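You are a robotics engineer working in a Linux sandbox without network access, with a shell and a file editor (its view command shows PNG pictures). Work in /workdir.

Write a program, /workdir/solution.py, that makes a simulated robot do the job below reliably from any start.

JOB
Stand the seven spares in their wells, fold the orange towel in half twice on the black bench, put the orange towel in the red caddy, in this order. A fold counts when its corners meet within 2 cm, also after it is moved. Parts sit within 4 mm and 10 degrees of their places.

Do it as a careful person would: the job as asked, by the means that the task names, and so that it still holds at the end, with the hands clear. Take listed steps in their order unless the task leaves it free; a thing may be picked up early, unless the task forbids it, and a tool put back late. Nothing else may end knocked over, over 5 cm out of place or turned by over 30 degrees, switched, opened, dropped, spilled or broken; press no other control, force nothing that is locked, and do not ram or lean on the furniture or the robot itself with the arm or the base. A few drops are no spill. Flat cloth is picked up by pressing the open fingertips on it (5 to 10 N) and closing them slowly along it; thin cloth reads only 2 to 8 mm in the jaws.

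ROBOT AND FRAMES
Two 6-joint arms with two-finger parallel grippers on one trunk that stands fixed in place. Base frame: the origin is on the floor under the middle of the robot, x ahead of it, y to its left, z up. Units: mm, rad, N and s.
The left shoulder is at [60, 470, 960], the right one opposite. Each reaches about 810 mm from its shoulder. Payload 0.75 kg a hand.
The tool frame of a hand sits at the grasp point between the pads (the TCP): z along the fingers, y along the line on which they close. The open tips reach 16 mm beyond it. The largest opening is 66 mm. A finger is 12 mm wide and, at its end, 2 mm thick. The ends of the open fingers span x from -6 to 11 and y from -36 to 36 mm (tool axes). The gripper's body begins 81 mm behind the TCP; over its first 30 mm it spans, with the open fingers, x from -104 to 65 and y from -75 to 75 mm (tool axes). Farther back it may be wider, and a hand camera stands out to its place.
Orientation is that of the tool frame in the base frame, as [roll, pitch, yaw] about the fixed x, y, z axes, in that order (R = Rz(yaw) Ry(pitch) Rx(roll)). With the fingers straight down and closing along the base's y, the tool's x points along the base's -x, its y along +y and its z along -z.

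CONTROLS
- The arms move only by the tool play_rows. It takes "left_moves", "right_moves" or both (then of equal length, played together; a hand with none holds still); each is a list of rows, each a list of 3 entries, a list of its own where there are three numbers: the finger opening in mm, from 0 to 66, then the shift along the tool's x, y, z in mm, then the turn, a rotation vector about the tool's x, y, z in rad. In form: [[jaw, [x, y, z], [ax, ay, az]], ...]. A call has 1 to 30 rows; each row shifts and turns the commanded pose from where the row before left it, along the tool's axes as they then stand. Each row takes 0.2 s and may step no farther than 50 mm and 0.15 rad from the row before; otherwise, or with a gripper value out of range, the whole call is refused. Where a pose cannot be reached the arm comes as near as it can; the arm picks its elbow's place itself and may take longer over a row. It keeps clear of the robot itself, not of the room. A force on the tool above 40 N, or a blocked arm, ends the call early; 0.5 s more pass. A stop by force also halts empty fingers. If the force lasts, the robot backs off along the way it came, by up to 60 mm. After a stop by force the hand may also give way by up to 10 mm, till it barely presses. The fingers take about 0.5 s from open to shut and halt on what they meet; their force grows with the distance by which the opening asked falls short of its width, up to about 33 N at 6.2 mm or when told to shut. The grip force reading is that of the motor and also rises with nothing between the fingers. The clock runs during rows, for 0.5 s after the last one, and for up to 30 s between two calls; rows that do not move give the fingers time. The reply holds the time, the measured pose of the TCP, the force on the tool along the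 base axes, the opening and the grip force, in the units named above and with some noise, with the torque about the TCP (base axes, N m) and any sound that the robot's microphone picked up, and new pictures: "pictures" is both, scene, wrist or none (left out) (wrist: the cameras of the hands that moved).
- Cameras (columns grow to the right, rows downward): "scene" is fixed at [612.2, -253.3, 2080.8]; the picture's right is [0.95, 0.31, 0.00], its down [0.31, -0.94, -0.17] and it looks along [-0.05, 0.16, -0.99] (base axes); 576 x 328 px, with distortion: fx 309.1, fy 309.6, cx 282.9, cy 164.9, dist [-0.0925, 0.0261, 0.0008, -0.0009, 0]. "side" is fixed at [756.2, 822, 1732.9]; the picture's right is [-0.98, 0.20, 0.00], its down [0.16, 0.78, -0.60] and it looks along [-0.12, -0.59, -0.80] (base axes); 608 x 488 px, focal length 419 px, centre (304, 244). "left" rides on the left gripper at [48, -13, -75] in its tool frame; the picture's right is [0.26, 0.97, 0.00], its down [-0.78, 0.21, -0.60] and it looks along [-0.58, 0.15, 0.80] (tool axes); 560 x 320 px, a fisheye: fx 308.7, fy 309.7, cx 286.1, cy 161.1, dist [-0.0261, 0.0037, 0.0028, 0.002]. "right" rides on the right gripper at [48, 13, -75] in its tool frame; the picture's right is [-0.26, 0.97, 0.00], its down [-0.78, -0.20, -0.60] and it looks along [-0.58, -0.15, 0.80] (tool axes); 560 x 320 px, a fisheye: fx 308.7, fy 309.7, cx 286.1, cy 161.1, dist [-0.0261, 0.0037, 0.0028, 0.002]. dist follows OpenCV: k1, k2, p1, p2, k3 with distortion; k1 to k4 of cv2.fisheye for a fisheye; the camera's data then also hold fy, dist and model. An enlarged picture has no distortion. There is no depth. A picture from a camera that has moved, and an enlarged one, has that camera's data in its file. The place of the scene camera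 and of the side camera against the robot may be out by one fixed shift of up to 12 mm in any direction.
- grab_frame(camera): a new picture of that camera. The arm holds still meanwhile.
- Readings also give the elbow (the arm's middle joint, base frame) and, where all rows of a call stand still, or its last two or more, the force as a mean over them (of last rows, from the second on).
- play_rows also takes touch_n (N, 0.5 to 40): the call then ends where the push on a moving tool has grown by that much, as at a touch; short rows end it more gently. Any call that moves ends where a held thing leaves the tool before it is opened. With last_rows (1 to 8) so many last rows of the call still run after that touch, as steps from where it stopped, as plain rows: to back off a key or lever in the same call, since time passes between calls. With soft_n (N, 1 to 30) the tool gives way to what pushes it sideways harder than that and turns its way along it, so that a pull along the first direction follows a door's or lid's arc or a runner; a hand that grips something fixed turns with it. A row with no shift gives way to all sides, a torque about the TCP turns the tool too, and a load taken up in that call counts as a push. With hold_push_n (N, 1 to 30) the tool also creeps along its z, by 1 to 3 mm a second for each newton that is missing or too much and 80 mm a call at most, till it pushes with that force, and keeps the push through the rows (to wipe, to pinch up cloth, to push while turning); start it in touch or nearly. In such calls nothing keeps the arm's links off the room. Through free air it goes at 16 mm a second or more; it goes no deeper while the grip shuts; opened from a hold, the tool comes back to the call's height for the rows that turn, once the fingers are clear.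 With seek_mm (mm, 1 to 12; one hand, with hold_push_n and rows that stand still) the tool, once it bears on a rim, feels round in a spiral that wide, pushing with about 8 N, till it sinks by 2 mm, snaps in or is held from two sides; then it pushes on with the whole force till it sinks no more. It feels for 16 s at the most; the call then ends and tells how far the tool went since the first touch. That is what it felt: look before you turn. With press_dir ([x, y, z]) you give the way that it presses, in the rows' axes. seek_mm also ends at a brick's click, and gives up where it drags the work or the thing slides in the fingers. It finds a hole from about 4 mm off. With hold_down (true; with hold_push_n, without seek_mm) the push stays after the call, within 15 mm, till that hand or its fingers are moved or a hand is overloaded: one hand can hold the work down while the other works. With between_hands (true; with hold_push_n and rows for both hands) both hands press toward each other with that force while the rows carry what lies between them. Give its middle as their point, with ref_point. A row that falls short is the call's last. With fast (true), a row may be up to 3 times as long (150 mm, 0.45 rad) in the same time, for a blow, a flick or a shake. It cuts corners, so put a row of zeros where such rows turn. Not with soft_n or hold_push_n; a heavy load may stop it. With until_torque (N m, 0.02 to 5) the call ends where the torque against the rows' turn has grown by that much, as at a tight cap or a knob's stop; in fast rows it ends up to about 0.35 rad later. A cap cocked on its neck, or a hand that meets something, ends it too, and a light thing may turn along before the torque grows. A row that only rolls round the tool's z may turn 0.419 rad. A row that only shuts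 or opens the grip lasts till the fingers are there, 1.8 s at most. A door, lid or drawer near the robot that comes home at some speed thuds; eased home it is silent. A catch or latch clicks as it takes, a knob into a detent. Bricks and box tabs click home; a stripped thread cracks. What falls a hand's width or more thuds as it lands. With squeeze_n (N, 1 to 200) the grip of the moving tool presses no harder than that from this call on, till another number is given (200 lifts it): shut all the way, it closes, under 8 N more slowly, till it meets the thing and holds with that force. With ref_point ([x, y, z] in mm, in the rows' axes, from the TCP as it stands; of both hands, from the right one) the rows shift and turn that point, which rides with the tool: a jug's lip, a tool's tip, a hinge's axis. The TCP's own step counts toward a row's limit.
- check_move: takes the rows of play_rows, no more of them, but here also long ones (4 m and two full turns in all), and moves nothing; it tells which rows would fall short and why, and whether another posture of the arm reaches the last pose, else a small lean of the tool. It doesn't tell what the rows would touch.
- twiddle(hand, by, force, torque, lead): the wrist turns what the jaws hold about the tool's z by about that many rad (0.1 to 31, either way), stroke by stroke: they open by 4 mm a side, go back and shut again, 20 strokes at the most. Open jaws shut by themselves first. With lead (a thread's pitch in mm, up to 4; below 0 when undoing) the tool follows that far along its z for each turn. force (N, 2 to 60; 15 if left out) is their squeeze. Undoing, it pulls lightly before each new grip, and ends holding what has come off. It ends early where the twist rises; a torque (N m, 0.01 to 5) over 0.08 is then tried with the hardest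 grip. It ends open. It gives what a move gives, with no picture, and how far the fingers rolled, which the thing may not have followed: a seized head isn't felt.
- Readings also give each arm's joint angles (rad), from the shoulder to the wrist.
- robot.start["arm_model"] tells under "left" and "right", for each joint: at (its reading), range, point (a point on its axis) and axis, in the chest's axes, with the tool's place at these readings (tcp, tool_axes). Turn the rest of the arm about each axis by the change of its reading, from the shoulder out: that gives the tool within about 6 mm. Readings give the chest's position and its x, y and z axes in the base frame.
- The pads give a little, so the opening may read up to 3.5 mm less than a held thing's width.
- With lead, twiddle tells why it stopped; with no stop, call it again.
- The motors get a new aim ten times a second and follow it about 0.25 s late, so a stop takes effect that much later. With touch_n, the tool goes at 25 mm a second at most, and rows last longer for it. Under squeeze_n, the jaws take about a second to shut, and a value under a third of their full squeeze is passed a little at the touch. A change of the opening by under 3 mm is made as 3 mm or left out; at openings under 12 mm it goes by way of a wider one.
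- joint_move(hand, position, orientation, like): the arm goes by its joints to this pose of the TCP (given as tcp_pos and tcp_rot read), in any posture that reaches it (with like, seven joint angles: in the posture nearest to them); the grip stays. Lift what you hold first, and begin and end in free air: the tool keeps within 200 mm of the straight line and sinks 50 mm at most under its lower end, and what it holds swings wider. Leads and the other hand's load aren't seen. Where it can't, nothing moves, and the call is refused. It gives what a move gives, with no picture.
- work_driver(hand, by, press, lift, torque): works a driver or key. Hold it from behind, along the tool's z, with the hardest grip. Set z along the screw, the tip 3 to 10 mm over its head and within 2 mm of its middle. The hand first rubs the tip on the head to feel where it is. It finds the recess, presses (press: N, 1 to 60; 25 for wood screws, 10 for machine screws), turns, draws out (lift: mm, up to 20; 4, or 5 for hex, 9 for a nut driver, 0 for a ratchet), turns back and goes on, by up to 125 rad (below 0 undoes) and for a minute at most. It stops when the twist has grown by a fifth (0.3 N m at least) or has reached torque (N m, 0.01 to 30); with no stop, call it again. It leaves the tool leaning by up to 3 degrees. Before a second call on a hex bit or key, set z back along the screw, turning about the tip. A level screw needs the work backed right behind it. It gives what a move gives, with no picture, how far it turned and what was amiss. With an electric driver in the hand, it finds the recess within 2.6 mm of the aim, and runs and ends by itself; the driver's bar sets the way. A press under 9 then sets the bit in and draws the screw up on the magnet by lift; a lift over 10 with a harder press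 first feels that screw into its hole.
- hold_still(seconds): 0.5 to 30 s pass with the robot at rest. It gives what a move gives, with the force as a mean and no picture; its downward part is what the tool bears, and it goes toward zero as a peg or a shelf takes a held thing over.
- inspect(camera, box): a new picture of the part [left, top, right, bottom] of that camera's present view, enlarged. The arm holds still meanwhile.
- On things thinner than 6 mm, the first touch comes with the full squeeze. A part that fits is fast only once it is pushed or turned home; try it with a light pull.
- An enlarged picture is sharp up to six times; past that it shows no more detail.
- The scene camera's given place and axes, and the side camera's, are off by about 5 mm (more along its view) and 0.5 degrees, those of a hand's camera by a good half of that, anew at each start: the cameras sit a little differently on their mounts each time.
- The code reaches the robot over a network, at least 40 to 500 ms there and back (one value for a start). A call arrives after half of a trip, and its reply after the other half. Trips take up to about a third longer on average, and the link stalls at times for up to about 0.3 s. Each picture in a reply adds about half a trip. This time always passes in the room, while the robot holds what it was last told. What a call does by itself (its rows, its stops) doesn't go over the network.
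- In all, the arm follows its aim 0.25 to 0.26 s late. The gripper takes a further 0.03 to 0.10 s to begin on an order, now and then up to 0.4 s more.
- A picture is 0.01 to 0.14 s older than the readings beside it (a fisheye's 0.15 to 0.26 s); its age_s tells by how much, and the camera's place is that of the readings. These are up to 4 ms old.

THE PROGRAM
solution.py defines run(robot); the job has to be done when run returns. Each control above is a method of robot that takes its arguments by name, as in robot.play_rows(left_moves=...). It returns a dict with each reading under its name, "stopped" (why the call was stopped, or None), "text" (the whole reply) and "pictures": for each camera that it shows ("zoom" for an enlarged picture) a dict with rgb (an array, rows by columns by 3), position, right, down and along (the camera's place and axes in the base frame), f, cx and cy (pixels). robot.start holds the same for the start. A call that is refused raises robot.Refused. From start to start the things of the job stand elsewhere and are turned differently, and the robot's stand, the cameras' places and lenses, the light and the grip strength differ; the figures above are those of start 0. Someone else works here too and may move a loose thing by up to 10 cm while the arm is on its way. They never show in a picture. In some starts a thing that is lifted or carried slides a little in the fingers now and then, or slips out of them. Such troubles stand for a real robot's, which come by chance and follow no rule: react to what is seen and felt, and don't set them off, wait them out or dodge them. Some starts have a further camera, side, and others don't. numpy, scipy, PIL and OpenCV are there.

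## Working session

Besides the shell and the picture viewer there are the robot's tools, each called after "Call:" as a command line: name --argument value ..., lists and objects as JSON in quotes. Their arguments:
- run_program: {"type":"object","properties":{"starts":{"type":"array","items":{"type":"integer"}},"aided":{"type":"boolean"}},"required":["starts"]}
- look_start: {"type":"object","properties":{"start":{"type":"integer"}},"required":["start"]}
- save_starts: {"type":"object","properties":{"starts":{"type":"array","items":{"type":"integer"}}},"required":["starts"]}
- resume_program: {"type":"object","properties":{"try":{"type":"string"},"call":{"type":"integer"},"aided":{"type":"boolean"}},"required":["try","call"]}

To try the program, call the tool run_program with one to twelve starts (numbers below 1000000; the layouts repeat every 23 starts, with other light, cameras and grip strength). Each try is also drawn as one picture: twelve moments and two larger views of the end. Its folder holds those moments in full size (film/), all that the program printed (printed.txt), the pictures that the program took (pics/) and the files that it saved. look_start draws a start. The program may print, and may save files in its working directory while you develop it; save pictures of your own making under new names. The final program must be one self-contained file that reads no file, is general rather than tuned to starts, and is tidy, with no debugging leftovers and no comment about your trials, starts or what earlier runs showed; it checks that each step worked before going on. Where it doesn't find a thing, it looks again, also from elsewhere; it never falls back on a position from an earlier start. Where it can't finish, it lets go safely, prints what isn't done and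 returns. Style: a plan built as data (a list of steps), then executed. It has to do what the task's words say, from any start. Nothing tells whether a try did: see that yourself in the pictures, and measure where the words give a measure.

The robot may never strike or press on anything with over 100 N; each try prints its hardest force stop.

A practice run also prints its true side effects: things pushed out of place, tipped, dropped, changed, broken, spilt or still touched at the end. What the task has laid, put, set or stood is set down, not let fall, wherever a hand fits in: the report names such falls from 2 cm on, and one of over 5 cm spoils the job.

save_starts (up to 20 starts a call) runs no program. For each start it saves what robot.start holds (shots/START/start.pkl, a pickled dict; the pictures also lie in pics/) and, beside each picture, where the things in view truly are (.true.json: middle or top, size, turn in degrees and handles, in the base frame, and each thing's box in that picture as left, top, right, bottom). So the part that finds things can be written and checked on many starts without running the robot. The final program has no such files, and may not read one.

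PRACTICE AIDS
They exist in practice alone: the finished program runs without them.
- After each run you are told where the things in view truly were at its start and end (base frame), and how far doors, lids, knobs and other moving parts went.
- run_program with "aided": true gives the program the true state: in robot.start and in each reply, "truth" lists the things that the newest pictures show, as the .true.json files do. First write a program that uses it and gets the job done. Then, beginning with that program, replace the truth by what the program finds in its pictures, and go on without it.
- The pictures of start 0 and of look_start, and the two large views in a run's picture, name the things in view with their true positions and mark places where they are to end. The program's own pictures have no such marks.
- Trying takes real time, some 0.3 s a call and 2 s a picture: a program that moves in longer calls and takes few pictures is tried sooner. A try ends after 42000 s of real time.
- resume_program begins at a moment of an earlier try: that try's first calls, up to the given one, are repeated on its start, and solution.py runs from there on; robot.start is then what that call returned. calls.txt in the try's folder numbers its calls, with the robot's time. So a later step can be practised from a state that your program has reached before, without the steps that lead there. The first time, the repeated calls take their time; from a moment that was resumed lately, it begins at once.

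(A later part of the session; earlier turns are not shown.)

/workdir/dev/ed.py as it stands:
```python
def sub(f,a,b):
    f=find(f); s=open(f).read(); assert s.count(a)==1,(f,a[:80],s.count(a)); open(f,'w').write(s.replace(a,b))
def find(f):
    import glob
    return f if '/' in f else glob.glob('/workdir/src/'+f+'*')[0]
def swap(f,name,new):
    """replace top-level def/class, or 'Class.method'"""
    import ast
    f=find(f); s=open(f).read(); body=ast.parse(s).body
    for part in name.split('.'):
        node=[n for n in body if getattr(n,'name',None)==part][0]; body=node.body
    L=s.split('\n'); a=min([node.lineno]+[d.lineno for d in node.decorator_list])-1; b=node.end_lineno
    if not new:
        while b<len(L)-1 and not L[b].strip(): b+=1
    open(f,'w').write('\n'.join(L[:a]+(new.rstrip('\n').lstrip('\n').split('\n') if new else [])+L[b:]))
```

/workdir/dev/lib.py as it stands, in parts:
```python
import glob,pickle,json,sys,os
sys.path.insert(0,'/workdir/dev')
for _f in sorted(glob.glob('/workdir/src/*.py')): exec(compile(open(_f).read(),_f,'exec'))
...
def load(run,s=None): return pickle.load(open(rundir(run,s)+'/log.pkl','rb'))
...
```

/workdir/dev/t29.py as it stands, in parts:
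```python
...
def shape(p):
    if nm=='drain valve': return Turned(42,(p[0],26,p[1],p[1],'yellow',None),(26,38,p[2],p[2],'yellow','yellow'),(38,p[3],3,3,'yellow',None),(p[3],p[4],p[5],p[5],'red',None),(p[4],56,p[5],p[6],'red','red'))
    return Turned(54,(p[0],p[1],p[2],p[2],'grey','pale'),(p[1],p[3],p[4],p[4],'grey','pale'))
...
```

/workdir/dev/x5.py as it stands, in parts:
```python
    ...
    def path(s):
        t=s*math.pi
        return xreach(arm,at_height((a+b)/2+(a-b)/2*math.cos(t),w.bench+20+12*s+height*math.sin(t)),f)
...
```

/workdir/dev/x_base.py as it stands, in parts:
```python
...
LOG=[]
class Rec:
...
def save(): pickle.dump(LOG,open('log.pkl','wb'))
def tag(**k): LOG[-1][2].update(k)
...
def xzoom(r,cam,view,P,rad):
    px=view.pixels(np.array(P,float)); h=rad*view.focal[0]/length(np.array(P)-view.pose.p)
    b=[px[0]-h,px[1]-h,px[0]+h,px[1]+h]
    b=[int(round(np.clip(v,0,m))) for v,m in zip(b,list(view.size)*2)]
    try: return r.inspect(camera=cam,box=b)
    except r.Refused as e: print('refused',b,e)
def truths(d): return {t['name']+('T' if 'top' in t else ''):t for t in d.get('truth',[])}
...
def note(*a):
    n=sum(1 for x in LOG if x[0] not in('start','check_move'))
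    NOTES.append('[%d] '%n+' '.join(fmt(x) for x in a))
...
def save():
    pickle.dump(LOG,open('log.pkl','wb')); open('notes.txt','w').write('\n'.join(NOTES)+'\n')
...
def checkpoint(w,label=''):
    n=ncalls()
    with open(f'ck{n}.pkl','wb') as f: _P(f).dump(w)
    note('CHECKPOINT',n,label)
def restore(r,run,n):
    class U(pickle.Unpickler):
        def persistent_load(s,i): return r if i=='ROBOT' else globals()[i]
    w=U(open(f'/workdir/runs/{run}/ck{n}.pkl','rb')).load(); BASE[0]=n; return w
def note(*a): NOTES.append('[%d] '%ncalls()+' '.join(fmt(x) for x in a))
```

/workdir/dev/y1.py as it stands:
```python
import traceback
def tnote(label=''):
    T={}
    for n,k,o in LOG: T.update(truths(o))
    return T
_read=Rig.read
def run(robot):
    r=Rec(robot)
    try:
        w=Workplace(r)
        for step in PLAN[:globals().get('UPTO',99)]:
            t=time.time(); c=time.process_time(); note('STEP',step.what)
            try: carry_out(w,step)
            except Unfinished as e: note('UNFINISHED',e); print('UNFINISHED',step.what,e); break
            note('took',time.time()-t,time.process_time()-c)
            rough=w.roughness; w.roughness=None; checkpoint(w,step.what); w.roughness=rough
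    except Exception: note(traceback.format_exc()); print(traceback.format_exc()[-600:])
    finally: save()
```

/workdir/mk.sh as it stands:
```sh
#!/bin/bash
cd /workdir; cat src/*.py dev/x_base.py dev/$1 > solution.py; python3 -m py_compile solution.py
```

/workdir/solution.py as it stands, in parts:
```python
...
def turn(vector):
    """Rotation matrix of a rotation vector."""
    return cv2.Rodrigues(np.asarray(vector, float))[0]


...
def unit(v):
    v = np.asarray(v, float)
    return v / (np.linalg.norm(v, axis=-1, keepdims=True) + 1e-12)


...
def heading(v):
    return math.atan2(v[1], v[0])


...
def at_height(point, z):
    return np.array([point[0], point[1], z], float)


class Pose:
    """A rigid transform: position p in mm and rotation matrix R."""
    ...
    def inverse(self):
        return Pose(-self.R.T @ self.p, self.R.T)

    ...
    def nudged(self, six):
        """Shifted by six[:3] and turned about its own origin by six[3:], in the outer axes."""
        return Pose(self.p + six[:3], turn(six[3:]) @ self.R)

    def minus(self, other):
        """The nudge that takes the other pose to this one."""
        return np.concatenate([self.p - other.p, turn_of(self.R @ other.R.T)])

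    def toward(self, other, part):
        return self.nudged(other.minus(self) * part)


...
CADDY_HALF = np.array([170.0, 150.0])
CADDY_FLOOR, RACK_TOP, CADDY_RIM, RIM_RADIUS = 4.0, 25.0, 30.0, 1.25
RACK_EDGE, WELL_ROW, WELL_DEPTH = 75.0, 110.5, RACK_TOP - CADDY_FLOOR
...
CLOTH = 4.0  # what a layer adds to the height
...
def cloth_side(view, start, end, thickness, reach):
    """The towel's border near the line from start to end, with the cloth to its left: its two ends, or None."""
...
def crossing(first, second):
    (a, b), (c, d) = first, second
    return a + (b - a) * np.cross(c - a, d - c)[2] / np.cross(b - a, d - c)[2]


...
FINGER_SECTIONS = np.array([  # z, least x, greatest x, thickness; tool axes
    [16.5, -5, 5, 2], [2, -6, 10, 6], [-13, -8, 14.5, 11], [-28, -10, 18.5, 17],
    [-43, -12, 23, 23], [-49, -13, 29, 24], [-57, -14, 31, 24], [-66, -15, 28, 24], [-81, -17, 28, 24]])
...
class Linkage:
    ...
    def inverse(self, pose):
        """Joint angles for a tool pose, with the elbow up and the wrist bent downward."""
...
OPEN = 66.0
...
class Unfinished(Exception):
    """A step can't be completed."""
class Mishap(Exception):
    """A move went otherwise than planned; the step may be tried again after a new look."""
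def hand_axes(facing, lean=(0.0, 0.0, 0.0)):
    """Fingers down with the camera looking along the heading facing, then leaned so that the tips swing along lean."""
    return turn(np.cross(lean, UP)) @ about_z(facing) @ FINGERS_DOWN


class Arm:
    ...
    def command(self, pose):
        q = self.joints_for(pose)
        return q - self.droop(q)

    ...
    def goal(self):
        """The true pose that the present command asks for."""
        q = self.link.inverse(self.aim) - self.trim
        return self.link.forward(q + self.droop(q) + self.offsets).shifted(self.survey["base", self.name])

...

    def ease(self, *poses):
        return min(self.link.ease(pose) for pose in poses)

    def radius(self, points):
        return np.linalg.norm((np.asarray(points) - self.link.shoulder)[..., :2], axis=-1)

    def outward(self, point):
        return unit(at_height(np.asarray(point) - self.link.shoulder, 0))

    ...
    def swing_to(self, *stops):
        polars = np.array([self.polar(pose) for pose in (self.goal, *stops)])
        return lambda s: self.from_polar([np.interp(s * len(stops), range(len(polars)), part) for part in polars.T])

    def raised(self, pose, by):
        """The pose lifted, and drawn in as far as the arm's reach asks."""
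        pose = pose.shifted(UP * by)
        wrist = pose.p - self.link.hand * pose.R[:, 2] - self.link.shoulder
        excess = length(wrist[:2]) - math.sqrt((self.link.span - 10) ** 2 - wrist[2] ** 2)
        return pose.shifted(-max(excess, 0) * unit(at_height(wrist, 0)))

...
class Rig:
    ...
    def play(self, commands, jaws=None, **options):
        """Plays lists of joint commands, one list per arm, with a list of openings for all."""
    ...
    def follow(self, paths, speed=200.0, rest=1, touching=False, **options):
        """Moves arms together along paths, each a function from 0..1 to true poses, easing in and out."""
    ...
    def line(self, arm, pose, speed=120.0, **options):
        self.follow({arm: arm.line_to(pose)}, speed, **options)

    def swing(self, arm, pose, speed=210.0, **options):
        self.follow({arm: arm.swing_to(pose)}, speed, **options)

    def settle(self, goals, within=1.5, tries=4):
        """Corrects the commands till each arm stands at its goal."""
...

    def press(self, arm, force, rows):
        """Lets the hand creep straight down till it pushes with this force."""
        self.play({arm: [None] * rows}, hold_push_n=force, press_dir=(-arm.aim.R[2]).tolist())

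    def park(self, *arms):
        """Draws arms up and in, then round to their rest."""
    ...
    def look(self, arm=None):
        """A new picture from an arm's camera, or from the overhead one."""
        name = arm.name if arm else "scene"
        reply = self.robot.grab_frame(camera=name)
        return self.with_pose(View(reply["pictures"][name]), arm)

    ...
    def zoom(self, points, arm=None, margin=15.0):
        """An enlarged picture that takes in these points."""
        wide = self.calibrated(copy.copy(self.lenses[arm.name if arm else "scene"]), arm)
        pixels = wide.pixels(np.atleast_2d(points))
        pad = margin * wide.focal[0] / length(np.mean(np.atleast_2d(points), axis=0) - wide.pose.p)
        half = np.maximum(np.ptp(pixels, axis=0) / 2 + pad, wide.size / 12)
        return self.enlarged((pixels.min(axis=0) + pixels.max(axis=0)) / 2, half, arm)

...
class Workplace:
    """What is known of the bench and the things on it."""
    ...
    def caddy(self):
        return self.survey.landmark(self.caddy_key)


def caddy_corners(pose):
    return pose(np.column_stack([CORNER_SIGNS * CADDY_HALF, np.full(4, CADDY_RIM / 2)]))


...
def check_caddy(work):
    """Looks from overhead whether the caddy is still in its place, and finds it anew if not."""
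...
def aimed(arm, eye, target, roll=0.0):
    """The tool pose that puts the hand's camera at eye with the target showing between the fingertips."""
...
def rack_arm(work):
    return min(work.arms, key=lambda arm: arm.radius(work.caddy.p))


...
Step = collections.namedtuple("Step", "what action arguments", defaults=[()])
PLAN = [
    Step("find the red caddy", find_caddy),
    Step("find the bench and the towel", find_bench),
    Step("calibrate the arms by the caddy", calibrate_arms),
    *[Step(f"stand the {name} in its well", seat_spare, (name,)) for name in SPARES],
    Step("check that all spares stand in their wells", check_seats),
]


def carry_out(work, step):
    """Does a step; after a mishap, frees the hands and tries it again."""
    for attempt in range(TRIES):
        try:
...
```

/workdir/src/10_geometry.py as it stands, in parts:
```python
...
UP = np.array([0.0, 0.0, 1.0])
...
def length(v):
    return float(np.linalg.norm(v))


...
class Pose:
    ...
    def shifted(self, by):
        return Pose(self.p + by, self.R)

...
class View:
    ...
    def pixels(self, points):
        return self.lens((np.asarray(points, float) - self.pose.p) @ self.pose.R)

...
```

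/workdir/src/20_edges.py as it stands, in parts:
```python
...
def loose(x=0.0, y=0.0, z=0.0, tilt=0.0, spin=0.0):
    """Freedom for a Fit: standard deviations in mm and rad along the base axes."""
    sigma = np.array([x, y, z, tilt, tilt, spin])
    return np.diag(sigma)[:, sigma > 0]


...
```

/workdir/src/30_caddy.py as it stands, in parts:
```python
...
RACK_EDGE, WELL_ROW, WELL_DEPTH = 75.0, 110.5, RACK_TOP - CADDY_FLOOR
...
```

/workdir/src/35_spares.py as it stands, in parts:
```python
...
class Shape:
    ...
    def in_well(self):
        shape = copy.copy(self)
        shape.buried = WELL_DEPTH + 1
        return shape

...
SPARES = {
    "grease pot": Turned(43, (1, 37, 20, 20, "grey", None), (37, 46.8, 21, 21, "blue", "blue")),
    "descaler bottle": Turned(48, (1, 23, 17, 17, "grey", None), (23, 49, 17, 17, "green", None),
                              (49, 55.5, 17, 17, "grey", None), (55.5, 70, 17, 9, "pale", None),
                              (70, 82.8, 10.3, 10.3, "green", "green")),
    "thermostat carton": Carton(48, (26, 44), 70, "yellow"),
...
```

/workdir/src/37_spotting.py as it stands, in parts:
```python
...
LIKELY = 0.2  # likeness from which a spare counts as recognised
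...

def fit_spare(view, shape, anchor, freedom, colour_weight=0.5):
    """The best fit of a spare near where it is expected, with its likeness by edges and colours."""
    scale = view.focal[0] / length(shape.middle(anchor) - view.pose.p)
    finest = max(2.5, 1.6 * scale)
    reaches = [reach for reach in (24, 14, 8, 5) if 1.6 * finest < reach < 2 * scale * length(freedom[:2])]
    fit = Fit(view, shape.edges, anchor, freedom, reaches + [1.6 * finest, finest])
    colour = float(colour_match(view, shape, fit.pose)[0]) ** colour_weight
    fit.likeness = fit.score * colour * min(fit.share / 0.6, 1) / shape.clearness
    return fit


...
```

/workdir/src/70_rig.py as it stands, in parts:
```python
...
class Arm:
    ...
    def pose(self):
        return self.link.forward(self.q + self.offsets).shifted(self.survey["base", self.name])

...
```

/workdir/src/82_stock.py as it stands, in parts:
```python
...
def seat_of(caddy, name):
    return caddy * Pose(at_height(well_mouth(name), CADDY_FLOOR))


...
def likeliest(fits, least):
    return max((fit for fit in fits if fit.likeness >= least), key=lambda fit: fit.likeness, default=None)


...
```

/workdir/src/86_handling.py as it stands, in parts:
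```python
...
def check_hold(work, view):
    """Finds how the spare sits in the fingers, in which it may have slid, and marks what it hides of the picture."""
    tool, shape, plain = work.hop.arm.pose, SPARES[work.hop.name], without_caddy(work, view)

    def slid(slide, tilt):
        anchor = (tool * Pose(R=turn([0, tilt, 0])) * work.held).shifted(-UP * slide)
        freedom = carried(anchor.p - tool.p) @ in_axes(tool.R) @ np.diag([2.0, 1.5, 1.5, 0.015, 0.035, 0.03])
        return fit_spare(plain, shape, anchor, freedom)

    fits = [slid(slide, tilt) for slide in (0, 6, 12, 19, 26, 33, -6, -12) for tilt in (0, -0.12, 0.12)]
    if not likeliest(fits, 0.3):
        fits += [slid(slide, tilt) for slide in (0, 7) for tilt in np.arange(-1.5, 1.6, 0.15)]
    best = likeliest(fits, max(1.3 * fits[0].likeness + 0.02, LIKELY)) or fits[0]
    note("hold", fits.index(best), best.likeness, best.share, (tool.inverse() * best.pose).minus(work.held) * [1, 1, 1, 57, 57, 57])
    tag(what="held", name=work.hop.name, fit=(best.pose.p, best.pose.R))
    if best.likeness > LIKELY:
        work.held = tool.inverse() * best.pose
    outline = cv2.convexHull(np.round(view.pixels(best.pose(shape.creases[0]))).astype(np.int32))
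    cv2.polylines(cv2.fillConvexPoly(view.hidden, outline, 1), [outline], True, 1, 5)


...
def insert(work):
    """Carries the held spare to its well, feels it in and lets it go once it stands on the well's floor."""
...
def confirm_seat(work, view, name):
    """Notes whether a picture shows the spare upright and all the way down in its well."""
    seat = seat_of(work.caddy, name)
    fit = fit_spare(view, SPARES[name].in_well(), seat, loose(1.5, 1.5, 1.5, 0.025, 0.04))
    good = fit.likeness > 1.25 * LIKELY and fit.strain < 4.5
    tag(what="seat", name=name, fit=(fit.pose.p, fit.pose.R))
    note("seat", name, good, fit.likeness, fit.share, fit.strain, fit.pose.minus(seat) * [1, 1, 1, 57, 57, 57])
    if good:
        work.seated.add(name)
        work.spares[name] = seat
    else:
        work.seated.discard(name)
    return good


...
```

View /workdir/view/a.png

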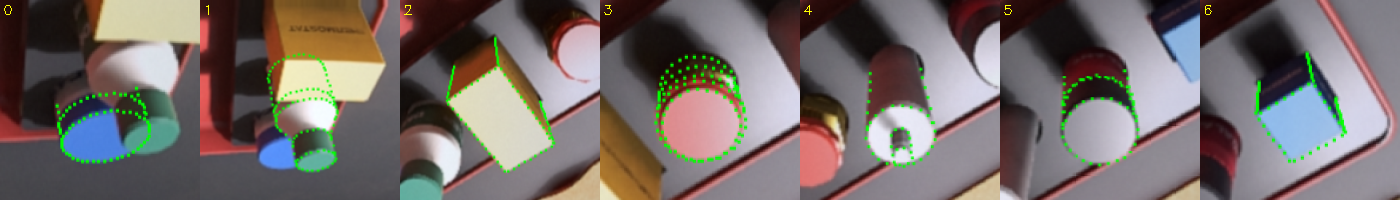

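```bash
cd /workdir/dev && cat > /tmp/e.py <<'EOF'
import sys; sys.path.insert(0,'/workdir/dev')
from ed import *
sub('86','''    outline = cv2.convexHull(np.round(view.pixels(best.pose(shape.creases[0]))).astype(np.int32))
    cv2.polylines(cv2.fillConvexPoly(view.hidden, outline, 1), [outline], True, 1, 5)
''','''    hide_behind(view, shape, best.pose)
''')
sub('37','''def fit_spare(''','''def hide_behind(view, shape, pose):
    """Marks what a spare hides of a picture."""
    outline = cv2.convexHull(np.round(view.pixels(pose(shape.creases[0]))).astype(np.int32))
    cv2.polylines(cv2.fillConvexPoly(view.hidden, outline, 1), [outline], True, 1, 5)


def fit_spare(''')
sub('86','''    seat = seat_of(work.caddy, name)
    fit = fit_spare(view, SPARES[name].in_well(), seat, loose(1.5, 1.5, 1.5, 0.025, 0.04))
    good = fit.likeness > 1.25 * LIKELY and fit.strain < 4.5
''','''    seat = seat_of(work.caddy, name)
    for other in work.seated - {name}:
        if length(work.spares[other].p - view.pose.p) < length(seat.p - view.pose.p):
            hide_behind(view, SPARES[other], work.spares[other])
    fit, *proud = [fit_spare(view, SPARES[name].in_well(), seat.shifted(UP * height), loose(1.5, 1.5, 1.5, 0.025, 0.04), 0.25)
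                   for height in (0, 14, WELL_DEPTH)]
    good = likeliest([fit, *proud], 1.1 * LIKELY) is fit and fit.strain < 4.5
''')
EOF
python3 /tmp/e.py && cd /workdir && ./mk.sh y1.py; for r in 022 023; do sed 's/  */ /g' runs/${r}_start1/notes.txt | cut -c1-200; done; cd dev; cat show.py; python3 show.py 22 1; cp ../view/a.png ../view/b.png;  python3 show.py 23 1
```

```text
[270] start ((326 -136 0) (576 -98 3) (514 295 0) (272 259 0)) top 15.96 {'lies_open': 0.97}
[270] pitch left 0.00
[270] pitch roll -0.40
[270] pitch right 10.26
[270] pitch roll 0
[274] press left [399.6 232. 18.4] goal [399.4 232.1 18.3] F [-1.7 1.8 9.1] w 35.00 
[274] press right [446.7 -75.7 19.9] goal [446.8 -75.6 19.9] F [-2.7 -3.6 7.7] w 35.00 
[275] STOPPED stopped in row 3 (right hand): the held thing left the tool; the commanded pose is now the measured one None
[276] STOPPED stopped in row 1 (right hand): the held thing left the tool; the commanded pose is now the measured one None
[277] STOPPED stopped in row 1 (right hand): the held thing left the tool; the commanded pose is now the measured one None
[278] STOPPED stopped in row 2 (right hand): the held thing left the tool; the commanded pose is now the measured one None
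[279] STOPPED stopped in row 2 (left hand): the held thing left the tool; the commanded pose is now the measured one None
[280] STOPPED stopped in row 2 (left hand): the held thing left the tool; the commanded pose is now the measured one None
[280] closed left [403.1 229.7 18.6] goal [402.9 229.7 18.5] F [-3.4 2.8 8.8] w 3.60 stopped in row 2 (left hand): the held thing left the tool; the commanded pose is now the measured one
[280] closed right [448. -74. 21.1] goal [448. -73.9 21.1] F [-7. -7.6 8.9] w 8.90 stopped in row 2 (left hand): the held thing left the tool; the commanded pose is now the measured one
[289] fold1 ((378 -146 6) (378 -136 0) (354 252 0) (348 252 5)) top 22.96 {'lies_open': 0.52}
[289] CHECKPOINT 289 
[293] down left [404.6 260.6 34. ] goal [404.5 260.5 34. ] F [-3.1 1.5 4. ] w 60.00 
[293] [-1.9 14.6 0.3]
[294] in left [413.9 226.1 33.9] goal [413.8 226. 33.9] F [-2. 5.3 4.9] w 60.20 
[294] [ 7. -19.9 0.2]
[295] shut left [408.7 222.7 28.1] goal [407.5 229.7 26.1] F [ 1.3 0.1 -0. ] w 8.20 
[298] dragged ((349 20 6) (353 19 0) (354 405 5) (347 413 20)) top 39.96 {'lies_open': 0.5}
[298] pitch ease 0.23
[302] end left [407.6 55.6 37.1] goal [403.8 54.2 31.4] F [-4.4 6. 2.7] w 7.90 
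[302] CHECKPOINT 302 
[309] fold2 ((348 20 6) (353 19 0) (356 22 19) (353 7 17)) top 31.96 {'lies_open': 0.27}
[309] CHECKPOINT 309 
[313] down right [406.3 3. 37.2] goal [406.5 2.9 37. ] F [-3.3 -4.1 4.2] w 65.30 
[313] [ 3.7 -15.5 0.2]
[314] in right [403.8 46.7 37.4] goal [404. 46.6 37.3] F [-2.8 -3.7 1.1] w 65.50 
[314] [ 1.4 27.9 0.6]
[315] shut right [399.8 43.8 28. ] goal [401.5 39.2 26.1] F [-0.9 -0.6 2.7] w 8.90 
[323] pitch ease 0.35 0.14
[325] end right [ 498.1 -362.8 37.6] goal [ 492.8 -362.3 33.6] F [ 5.6 -0.5 1.6] w 8.60 
[331] stowed ((481 -414 16) (493 -411 26) (464 -410 4) (459 -415 10)) top 36.96 {'lies_open': 0.27}
[331] [[-51.3 -78.3 17. ] [-39.1 -76.3 27. ] [-67.9 -73. 5. ] [-73.3 -77.6 11. ]]
[313] down right [406.1 3.2 37.2] goal [406.3 3.1 37. ] F [-3.8 -4. 4.5] w 65.30 
[313] [ 3.5 -15.2 0.2]
[314] in right [404.3 47.9 37.4] goal [404.5 47.8 37.3] F [-2.8 -4.1 3.1] w 65.50 
[314] [ 2. 29.3 0.5]
[315] shut right [399.8 45.8 28.2] goal [401.4 41.2 26.1] F [-0.2 -0.3 2.9] w 9.10 
[321] pitch ease 0.36 0.03
[325] end right [ 560. -374.2 39.6] goal [ 560.5 -375. 33.5] F [-8.4 -1.7 2.9] w 8.90 
[332] stowed ((597 -419 9) (597 -415 4) (599 -417 23) (613 -414 18)) top 40.96 {'lies_open': 0.26}
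[332] [[ 63.9 -92.6 10. ] [ 64.3 -88.6 5. ] [ 66.1 -90.7 24. ] [ 80.3 -88.9 19. ]]
from lib import *
run,s=sys.argv[1],sys.argv[2]; a=int(sys.argv[3]) if len(sys.argv)>3 else 0; b=int(sys.argv[4]) if len(sys.argv)>4 else 9999
mode=sys.argv[5] if len(sys.argv)>5 else 'show'
L=load(run,s); ims=[];lab=[]; n=-1
for nm,k,o in L:
    n+=nm!='check_move'
    if a<=n<=b and (mode!='show' or o.get('what')=='show'):
        for c,p in o['pictures'].items():
            cam=k.get('camera',c)
            if mode not in('show','all') and cam not in mode: continue
            im=dec(p)['rgb'][...,::-1]; f=min(400/im.shape[1],270/im.shape[0]); ims.append(cv2.resize(im,None,fx=f,fy=f,interpolation=cv2.INTER_AREA)); lab.append(f'{n} {cam}')
print(len(ims),'wall',sum(o.get('wall',0) for _,_,o in L))
mont(ims[:24],4,'/workdir/view/a.png',labels=lab)
20 wall 437.26963925361633
9 wall 171.06913781166077
```

View /workdir/view/b.png

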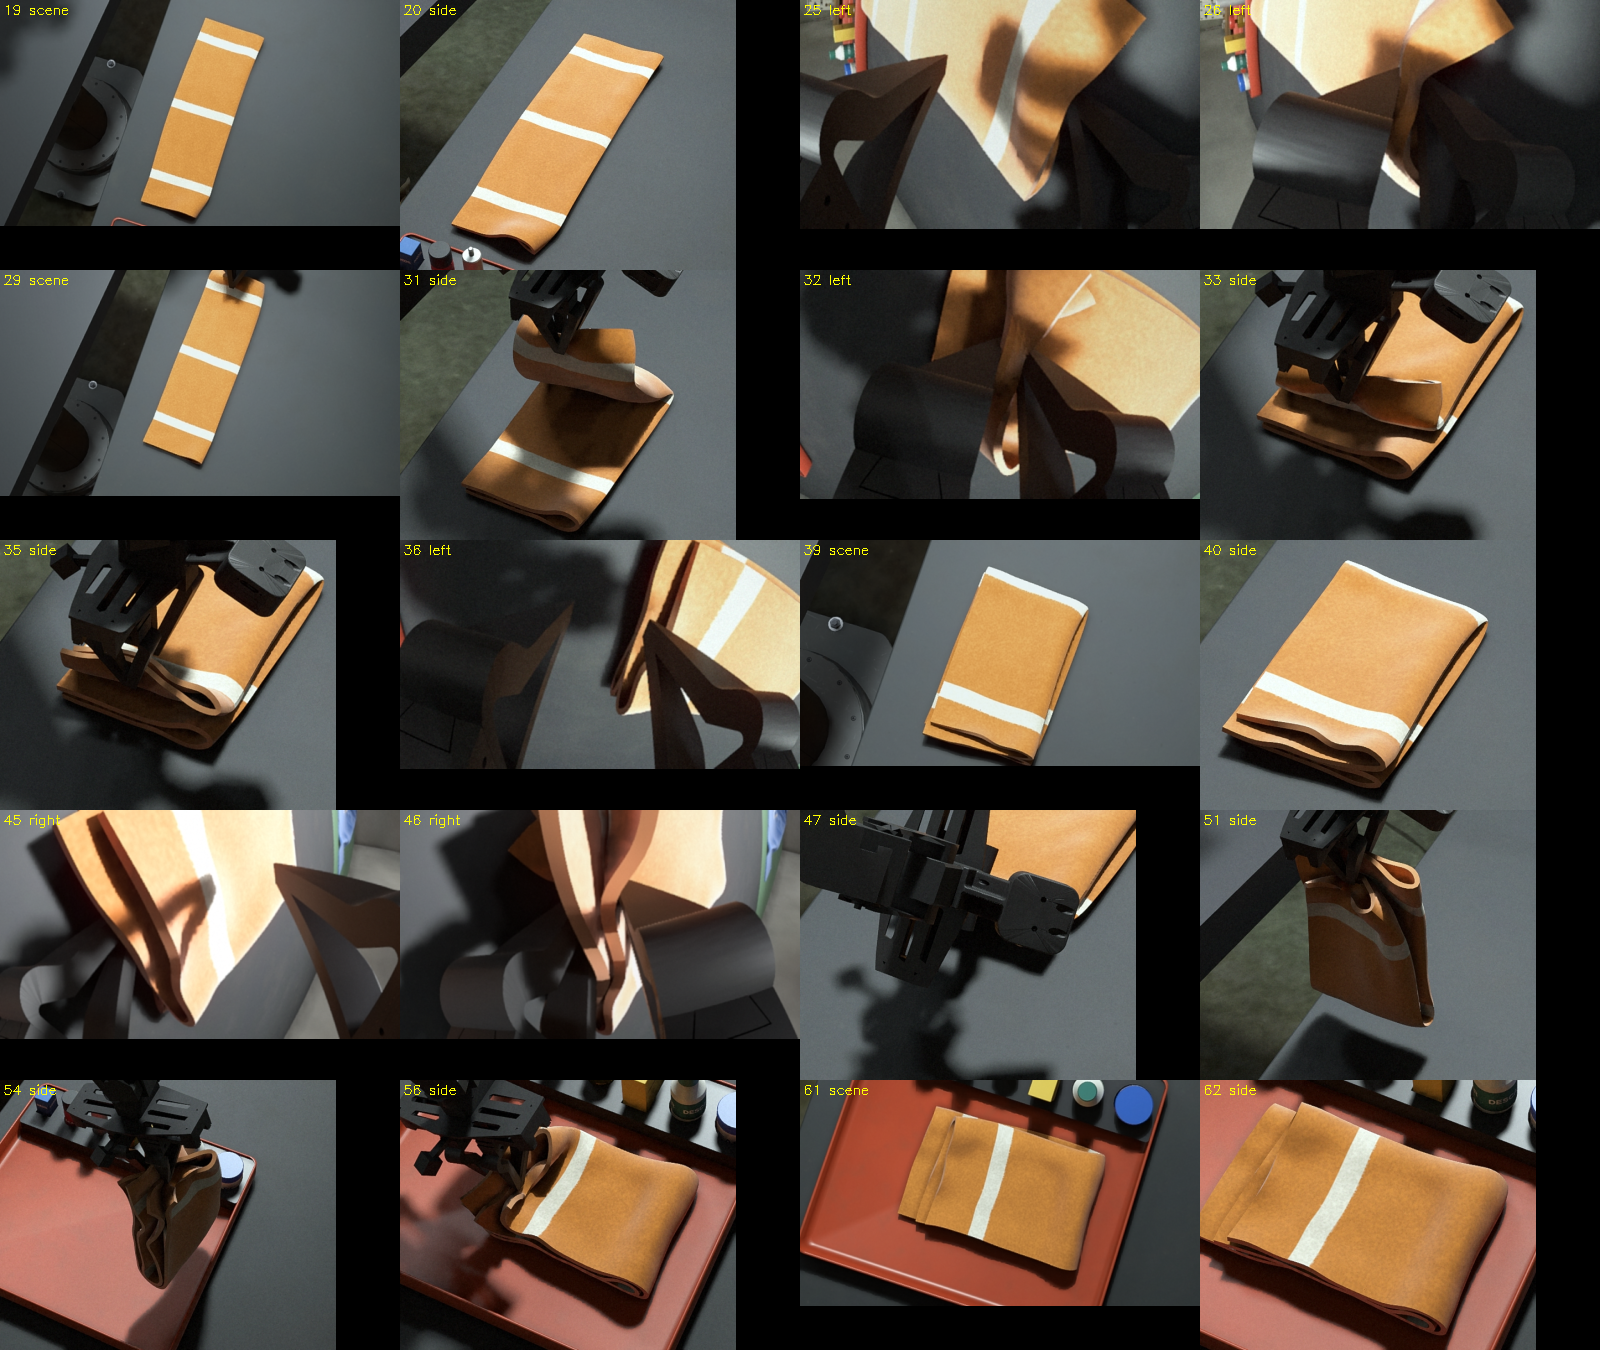

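View /workdir/view/a.png

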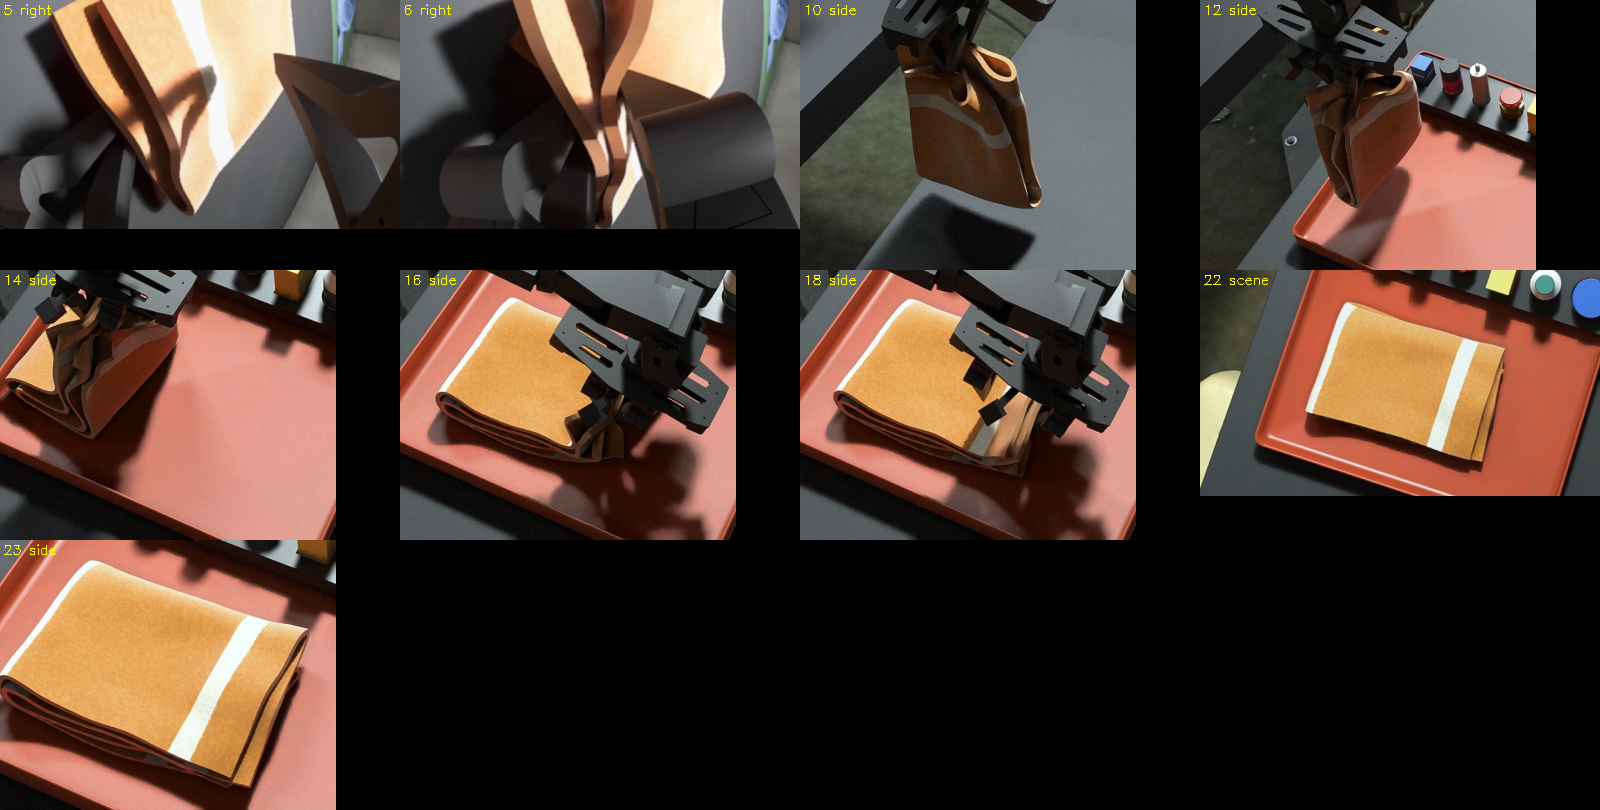

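```bash
cd /workdir/dev && grep -B3 "lies otherwise" ../runs/030_start52/notes.txt | sed 's/  */ /g' | cut -c1-150; cat > /tmp/e.py <<'EOF'
import sys; sys.path.insert(0,'/workdir/dev')
from ed import *
swap('70','Arm.line_to','''
    def line_to(self, *stops):
        poses = [self.goal, *stops]

        def path(s):
            leg = min(int(s * len(stops)), len(stops) - 1)
            return poses[leg].toward(poses[leg + 1], s * len(stops) - leg)
        return path
''')
swap('70','Rig.press','''
    def press(self, arm, force, rows):
        """Lets the hand creep straight down till it pushes with this force."""
        self.play({arm: [None] * rows}, **arm.bearing_down(force))
''')
sub('70','''    def ease(self, *poses):
''','''    def bearing_down(self, force):
        """The options under which the hand keeps pushing straight down."""
        return {"hold_push_n": force, "press_dir": (-self.aim.R[2]).tolist()}

    def ease(self, *poses):
''')
sub('70','''    def swing(self, arm, pose''','''    def lines(self, routes, speed=90.0, **options):
        self.follow({arm: arm.line_to(*poses) for arm, poses in routes.items()}, speed, **options)

    def swing(self, arm, pose''')
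sub('95','''check_seats),
''','''check_seats),
    Step("fold the towel in half along its length", fold_along),
    Step("fold the towel in half across", fold_across),
    Step("square the towel's corners", square_corners),
    Step("put the towel in the caddy", stow_towel),
    Step("square the towel's corners in the caddy", square_corners),
''')
EOF
python3 /tmp/e.py; cat > ../src/88_cloth_handling.py <<'EOF'
# ---------------------------------------------------------------- handling cloth

TIP = FINGER_SECTIONS[0, 0]
LEAST_CLOTH = 1.2  # the opening under which the jaws hold no cloth
PINCH_JAW, PINCH_PUSH = 36.0, 7.0
SCOOP_ROLL, CLAMP_ROLL, SCOOP_DEPTH = 0.9, 0.75, 30.0


def tips_at(point, facing, roll=0.0, pitch=0.0, aside=0.0):
    """The tool pose with the fingertips at a point, swung to the left of facing by roll and along it by pitch."""
    R = turn(facing * roll) @ hand_axes(heading(facing), facing * pitch)
    return Pose(point - R @ [0, aside, TIP] + UP * 5 * abs(math.sin(pitch)), R)


def first_in_reach(arm, routes):
    """The first of these lists of poses that the arm takes with ease, or else the easiest."""
    routes = list(routes)
    eases = [min(arm.ease(*route), 0.05) for route in routes]
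    note("reach", arm.name, int(np.argmax(eases)), max(eases))
    if max(eases) < -0.05:
        raise Mishap(f"the towel is out of the {arm.name} arm's reach")
    return routes[int(np.argmax(eases))]


def find_end(view, corners, inward, thickness, reach):
    """An end of the towel in a picture: its near and its far corner, given about where they are."""
    near, far = corners
    edges = []
    for start, end, cloth in ((near + 8 * inward, near + 90 * inward, far), (far + 8 * inward, far + 90 * inward, near),
                              (near + 8 * unit(far - near), far - 8 * unit(far - near), near + inward)):
        side = (start, end) if np.cross(end - start, cloth - start)[2] > 0 else (end, start)
        edges.append(cloth_side(view, *side, thickness, reach))
    if None in edges:
        raise Mishap("the towel isn't where it was seen")
    found = np.array([crossing(edge, edges[2]) for edge in edges[:2]])
    tag(what="end", corners=found)
    note("end", view.source[0], found[:, :2].ravel(), (found - corners)[:, :2].ravel())
    return found


def sight_end(work, arm, corners, inward, thickness):
    """Looks with the hand's camera where exactly an end of the towel is."""
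    work.rig.park(*[other for other in work.rig.arms if other is not arm])
    target, arm.jaw = corners.mean(axis=0) + 60 * inward, OPEN
    facing = unit(inward + arm.outward(target))
    pose, = first_in_reach(arm, ([aimed(arm, target + 320 * UP - back * facing, target)] for back in range(130, 400, 20)))
    work.rig.swing(arm, pose, rest=2)
    return find_end(work.rig.look(arm), corners, inward, thickness, 16)


def pinch(work, goals):
    """Presses the open fingertips on the flat cloth at these poses and closes them slowly along it."""
    rig = work.rig
    for arm in goals:
        arm.jaw = PINCH_JAW
    rig.follow({arm: arm.swing_to(arm.raised(goal, 150)) for arm, goal in goals.items()})
    rig.lines({arm: [goal.shifted(UP * 18)] for arm, goal in goals.items()}, rest=2)
    rig.settle({arm: goal.shifted(UP * 18) for arm, goal in goals.items()}, 1.5, 2)
    rig.lines({arm: [arm.goal.shifted(-UP * 16)] for arm in goals}, 40.0, touching=True)
    rig.play({arm: [None] * 8 for arm in goals}, hold_push_n=PINCH_PUSH, squeeze_n=200)
    note("pressed", [(goal.inverse() * arm.pose).p for arm, goal in goals.items()])
    jaws = [*np.linspace(PINCH_JAW, 0, 10), 0, 0]
    rig.play({arm: [None] * len(jaws) for arm in goals}, jaws, hold_push_n=PINCH_PUSH)
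    rig.grip(list(goals), 0.0)
    note("pinched", [((goal.inverse() * arm.pose).p, arm.width) for arm, goal in goals.items()])
    rig.lines({arm: [arm.pose.shifted(UP * 20)] for arm in goals}, 50.0)
    check_cloth(*goals)


def check_cloth(*arms):
    for arm in arms:
        if arm.width < LEAST_CLOTH:
            raise Mishap(f"the {arm.name} hand has no hold of the towel")
        arm.least_width = LEAST_CLOTH


def scoop(work, arm, edge, inward, facing):
    """Slides one finger under the cloth's edge at a point and clamps it; returns how far in the fingertips are."""
    rig, side, arm.jaw = work.rig, np.sign(np.cross(facing, inward)[2]), OPEN

    def lower_finger(depth, height, pitch):
        return tips_at(edge + depth * inward + height * UP, facing, side * SCOOP_ROLL, pitch, -side * (OPEN / 2 + 1))

    high, low, down, under, clamp = first_in_reach(arm, (
        [lower_finger(-15, height, pitch) for height in (150, 14, 4)] + [lower_finger(SCOOP_DEPTH, 0, pitch)]
        + [tips_at(edge + (SCOOP_DEPTH + 8) * inward + 12 * UP, facing, side * CLAMP_ROLL, pitch, -side * 3)]
        for pitch in np.arange(0, 0.5, 0.05)))
    rig.swing(arm, high)
    rig.line(arm, low)
    rig.line(arm, arm.goal.nudged(down.minus(arm.pose)), 40.0, touching=True)
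    rig.press(arm, 2, 6)
    note("scoop down", arm.pose.p - down.p)
    rig.line(arm, arm.goal.shifted(at_height(under.p - arm.pose.p, 0)), 60.0, touching=True, **arm.bearing_down(2))
    note("scoop in", arm.pose.p - under.p)
    start, parts = arm.goal, np.minimum(np.arange(1, 11) / 8, 1)
    rig.play({arm: [arm.command(start.toward(clamp, min(1.1 * part, 1))) for part in parts]}, list(OPEN * (1 - parts)),
             squeeze_n=200)
    note("clamped", arm.pose.p - clamp.p, arm.width)
    check_cloth(arm)
    return at_height(arm.pose(TIP * UP) - edge, 0)


EOF
cat > ../src/90_towel.py <<'EOF'
# ---------------------------------------------------------------- folding and stowing the towel

OPEN_TOWEL, HALF_TOWEL, QUARTER_TOWEL = (400.0, 248.0), (395.0, 124.0), (200.0, 124.0)
PINCH_FROM_END = 45.0
GRIP_FROM_EDGE = 50.0


def lies_as(towel, size):
    """Whether the towel's outline is a neat rectangle of about this length and width."""
    return abs(towel.length - size[0]) < 22 and np.all(np.abs(towel.widths - size[1]) < 18) and towel.misfit < 1500


def folding_place(work):
    """Where on the bench the middle of the first fold is to lie: between the arms and clear of the caddy."""
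    top, between = work.top, np.mean([arm.link.shoulder for arm in work.arms], axis=0)
    place = at_height(between + 400 * top.across, work.bench)
    place += top.across * max((top.corners[0] - place) @ top.across + 180, 0)
    return place + top.along * max(between[1] + 10 - place[1], np.max((caddy_corners(work.caddy) - place) @ top.along) + 245)


def fold_along(work):
    """Lifts the towel by its middle line, so that its halves hang together, and lays it down again."""
    rig, (left, right), across, along = work.rig, work.arms, work.top.across, work.top.along
    find_towel(work)
    towel = work.towel
    if lies_as(towel, HALF_TOWEL):
        return
    if not lies_as(towel, OPEN_TOWEL):
        raise Unfinished("the towel doesn't lie flat")
    signs, holds, routes = {left: -1, right: 1}, {}, {}
    for arm, corners in ((left, towel.corners[[3, 2]]), (right, towel.corners[:2])):
        inward = signs[arm] * towel.along
        holds[arm] = sight_end(work, arm, corners, inward, CLOTH).mean(axis=0) + PINCH_FROM_END * inward
    for arm, sign in signs.items():
        hold, inward = holds[arm], sign * towel.along
        end = folding_place(work) - sign * along * (length(holds[left] - holds[right]) / 2 + 2)
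        routes[arm] = first_in_reach(arm, (
            [tips_at(hold + CLOTH * UP, inward, 0, pitch), tips_at(hold + 170 * UP - 3 * inward, inward, 0, pitch)]
            + [tips_at(end + ahead * across + height * UP, sign * along, sign * roll * part, pitch) for ahead, height, part in
               ((-175, 155, 0), (-90, 70, 0.5), (-22, 14, 1), (0, 8, 1), (25, 25, 1), (25, 150, 0))]
            for pitch in np.arange(0, 1, 0.05) for roll in np.arange(0.6, -0.01, -0.1)))
    pinch(work, {arm: route[0] for arm, route in routes.items()})
    rig.lines({arm: route[1:2] for arm, route in routes.items()})
    note("up", left.width, right.width)
    rig.lines({arm: route[2:3] for arm, route in routes.items()})
    rig.lines({arm: route[3:6] for arm, route in routes.items()}, touching=True)
    rig.grip([left, right], 20.0)
    rig.lines({arm: route[6:] for arm, route in routes.items()})
    find_towel(work)
    if not lies_as(work.towel, HALF_TOWEL):
        raise Mishap("the towel's long edges don't meet")


def fold_across(work):
    """Takes the halved towel by its left end, draws it straight and lays that end on the other."""
    rig, arm = work.rig, work.arms[0]
    find_towel(work)
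    towel, along, across = work.towel, work.towel.along, work.towel.across
    if lies_as(towel, QUARTER_TOWEL):
        return
    if not lies_as(towel, HALF_TOWEL):
        raise Unfinished("the towel doesn't lie in half")
    near, far = sight_end(work, arm, towel.corners[[3, 2]], -along, 2 * CLOTH)
    edge = near + GRIP_FROM_EDGE * unit(far - near)
    grip = edge + scoop(work, arm, edge, -along, across) - near
    depth, inset = -(near + grip - edge) @ along, grip @ across
    room = np.max((caddy_corners(work.caddy) - towel.corners[0]) @ along) + 200
    drag = along * max(room, 20 - towel.corners[0, 1], 30)
    rig.line(arm, tips_at(near + grip + drag + 20 * UP, across, -0.7), 90.0)
    corners = towel.corners[:2] + drag
    near, far = find_end(rig.zoom(np.vstack([corners, corners + 90 * along]), margin=50), corners, along, 2 * CLOTH, 35)
    end = near + inset * across
    route = first_in_reach(arm, (
        [tips_at(end + back * along + height * UP, across, roll, pitch) for back, height, roll in
         ((290, 100, -0.3), (200, 175, 0), (110, 100, 0), (depth + 3, 40, 0), (depth - 11, 20, 0), (-25, 36, 0), (0, 140, 0))]
        for pitch in np.arange(0, 0.6, 0.03)))
    rig.lines({arm: route[:3]})
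    rig.lines({arm: route[3:5]}, 60.0, touching=True)
    note("laid", depth, inset, arm.pose.p - route[4].p, arm.width)
    rig.grip([arm], PINCH_JAW)
    rig.line(arm, route[5], 40.0)
    rig.line(arm, route[6])
    find_towel(work)
    if not lies_as(work.towel, QUARTER_TOWEL):
        raise Mishap("the towel's ends don't meet")


def in_caddy(work):
    """Whether all of the towel lies in the caddy's compartment."""
    corners = work.caddy.inverse()(work.towel.corners)[:, :2]
    return bool(np.all((corners > -CADDY_HALF - 4) & (corners < [CADDY_HALF[0] + 4, RACK_EDGE + 4])))


def square_corners(work):
    """Pushes the layers at the folded towel's open end flush with the fingers' flat side."""
    rig = work.rig
    find_towel(work)
    towel, floor = work.towel, CADDY_FLOOR * in_caddy(work)
    pointing = work.caddy.R @ [1, -1, 0] if in_caddy(work) else -towel.along - towel.across
    corner = towel.corners[np.argmax(towel.corners @ pointing)]
    inward, aside = (axis * np.sign(axis @ (towel.middle - corner)) for axis in (towel.along, towel.across))
    arm = min(work.arms, key=lambda arm: arm.radius(corner))
    facing, arm.jaw = inward * np.sign(inward @ arm.outward(corner)), 0.0
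    high, low, pushed = first_in_reach(arm, (
        [tips_at(corner + 14 * aside + depth * inward + (floor + height) * UP, facing, 0, pitch)
         for depth, height in ((-22, 130), (-22, 8), (9, 8))] for pitch in np.arange(0, 0.8, 0.04)))
    rig.swing(arm, high)
    rig.line(arm, low, 80.0)
    rig.line(arm, arm.goal.nudged(pushed.minus(arm.pose)), 25.0, touching=True)
    note("squared", arm.pose.p - pushed.p)
    rig.lines({arm: [low, high]})
    find_towel(work)


def stow_towel(work):
    """Takes the folded towel by its open end, carries it over the spares and lays it in the caddy the same way up."""
    rig, arm = work.rig, rack_arm(work)
    check_caddy(work)
    find_towel(work)
    towel, along, across = work.towel, work.towel.along, work.towel.across
    if not lies_as(towel, QUARTER_TOWEL):
        raise Unfinished("the towel isn't folded")
    if in_caddy(work):
        return
    near, far = sight_end(work, arm, towel.corners[:2], along, 4 * CLOTH)
    edge = near + GRIP_FROM_EDGE * unit(far - near)
    scoop(work, arm, edge, along, across)
    rig.lines({arm: [tips_at(edge + ahead * along + height * UP, across, roll) for ahead, height, roll in
                     ((40, 30, 0.6), (110, 150, 0.6), (110, 215, 0.6))]}, 70.0)
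    ahead, facing, end = work.caddy.R[:, 0], work.caddy.R[:, 1], work.caddy([25, -46, CADDY_FLOOR])
    route = first_in_reach(arm, (
        [tips_at(end + x * ahead + height * UP, facing, max(roll * part, least)) for x, height, part, least in
         ((-125, 305, 1, 0.5), (-135, 200, 1, 0.5), (-150, 155, 1, 0.5), (-100, 95, 1, 0.4), (-30, 35, 1, 0), (0, 14, 1, 0),
          (50, 30, 0.3, 0), (50, 130, 0, 0))] for roll in np.arange(0.6, -0.3, -0.03)))
    rig.follow({arm: arm.swing_to(tips_at(edge + 60 * along + 310 * UP, across, 0.6), route[0])}, 110.0)
    show(work, arm.pose.p - UP * 90, 160)
    rig.lines({arm: route[1:4]}, 70.0)
    rig.lines({arm: route[4:6]}, 70.0, touching=True)
    show(work, end - ahead * 50, 130)
    rig.grip([arm], 44.0)
    rig.line(arm, route[6], 50.0)
    rig.line(arm, route[7])
    find_towel(work)
    if not (in_caddy(work) and lies_as(work.towel, QUARTER_TOWEL)):
        raise Mishap("the towel doesn't lie folded in the caddy")


EOF
cat >> x_base.py <<'EOF'
def show(w,p,rad=100):
    if globals().get('SHOW') and 'side' in w.rig.lenses: xzoom(w.rig.robot,'side',w.rig.lenses['side'],p,rad); tag(what='show')
_ft=find_towel
def find_towel(w):
    v=_ft(w); t=truths(LOG[-1][2]).get('orange towel')
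    if t and (t['lies_open']<.94 or len(w.seated)==7):
        c=np.array(t['own_corners']); note('TRUE',(c-[0,0,w.bench]).astype(int).tolist(),t['lies_open'],'gaps',[round(length((c[i]-c[j])[:2])) for i,j in((0,1),(2,3),(1,2),(0,3),(0,2),(1,3))])
    return v
EOF
cat > y1.py <<'EOF'
import traceback
def run(robot):
    r=Rec(robot)
    try:
        first=0
        if globals().get('RESUME'):
            run_,n,first=RESUME(robot) if callable(RESUME) else RESUME; w=restore(r,run_,n)
        else: w=Workplace(r)
        for step in PLAN[first:globals().get('UPTO',99)]:
            t=time.time(); c=time.process_time(); note('STEP',step.what)
            try: carry_out(w,step)
            except Unfinished as e: note('UNFINISHED',e); print('UNFINISHED',step.what,e); break
            rough=w.roughness; w.roughness=None; checkpoint(w,'%.0fs'%(time.time()-t)); w.roughness=rough
    except Exception: note(traceback.format_exc()); print(traceback.format_exc()[-600:])
    finally: save()
EOF
cat > ../mk.sh <<'EOF'
#!/bin/bash
cd /workdir; cat src/*.py dev/x_base.py dev/$1 > solution.py; echo "$2" >> solution.py; python3 -m py_compile solution.py
EOF
cd ..; ls runs/030_start57/*.pkl | xargs -n1 basename | xargs; ./mk.sh y1.py "RESUME=('030_start57',485,11); SHOW=1; TRIES=2"; python3 -c "
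import pickle
for s in (2,8,9,46,49,52,56,57,61): print(s,list(pickle.load(open(f'runs/030_start{s}/log.pkl','rb'))[0][2]['pictures']))"
```

```text
[81] towel [ 291.2 -196.4 547.2 -201.1 550.2 203.3 312.4 207.6] 404.32 [256. 237.8] 84.00
[85] HOP grease pot left 4.45 [506.4 281.8 795.6][ 179.6 0. -165. ] [436. 233.2 769.8][-89.6 -90. 0. ] [ 0. 0. 16.4][ 0. -50. 0.]
[87] sight grease pot (0.64 1.00 [ -3.1 -0.2 -46.8 95.2 150.9 0.8])
[87] MISHAP stand the grease pot in its well the grease pot lies otherwise than it seemed
ck107.pkl ck170.pkl ck230.pkl ck291.pkl ck3.pkl ck35.pkl ck350.pkl ck408.pkl ck465.pkl ck485.pkl ck6.pkl log.pkl
2 ['scene', 'right', 'left', 'side']
8 ['scene', 'right', 'left', 'side']
9 ['scene', 'right', 'left', 'side']
46 ['scene', 'right', 'left', 'side']
49 ['scene', 'right', 'left', 'side']
52 ['scene', 'right', 'left', 'side']
56 ['scene', 'right', 'left', 'side']
57 ['scene', 'right', 'left', 'side']
61 ['scene', 'right', 'left', 'side']
```

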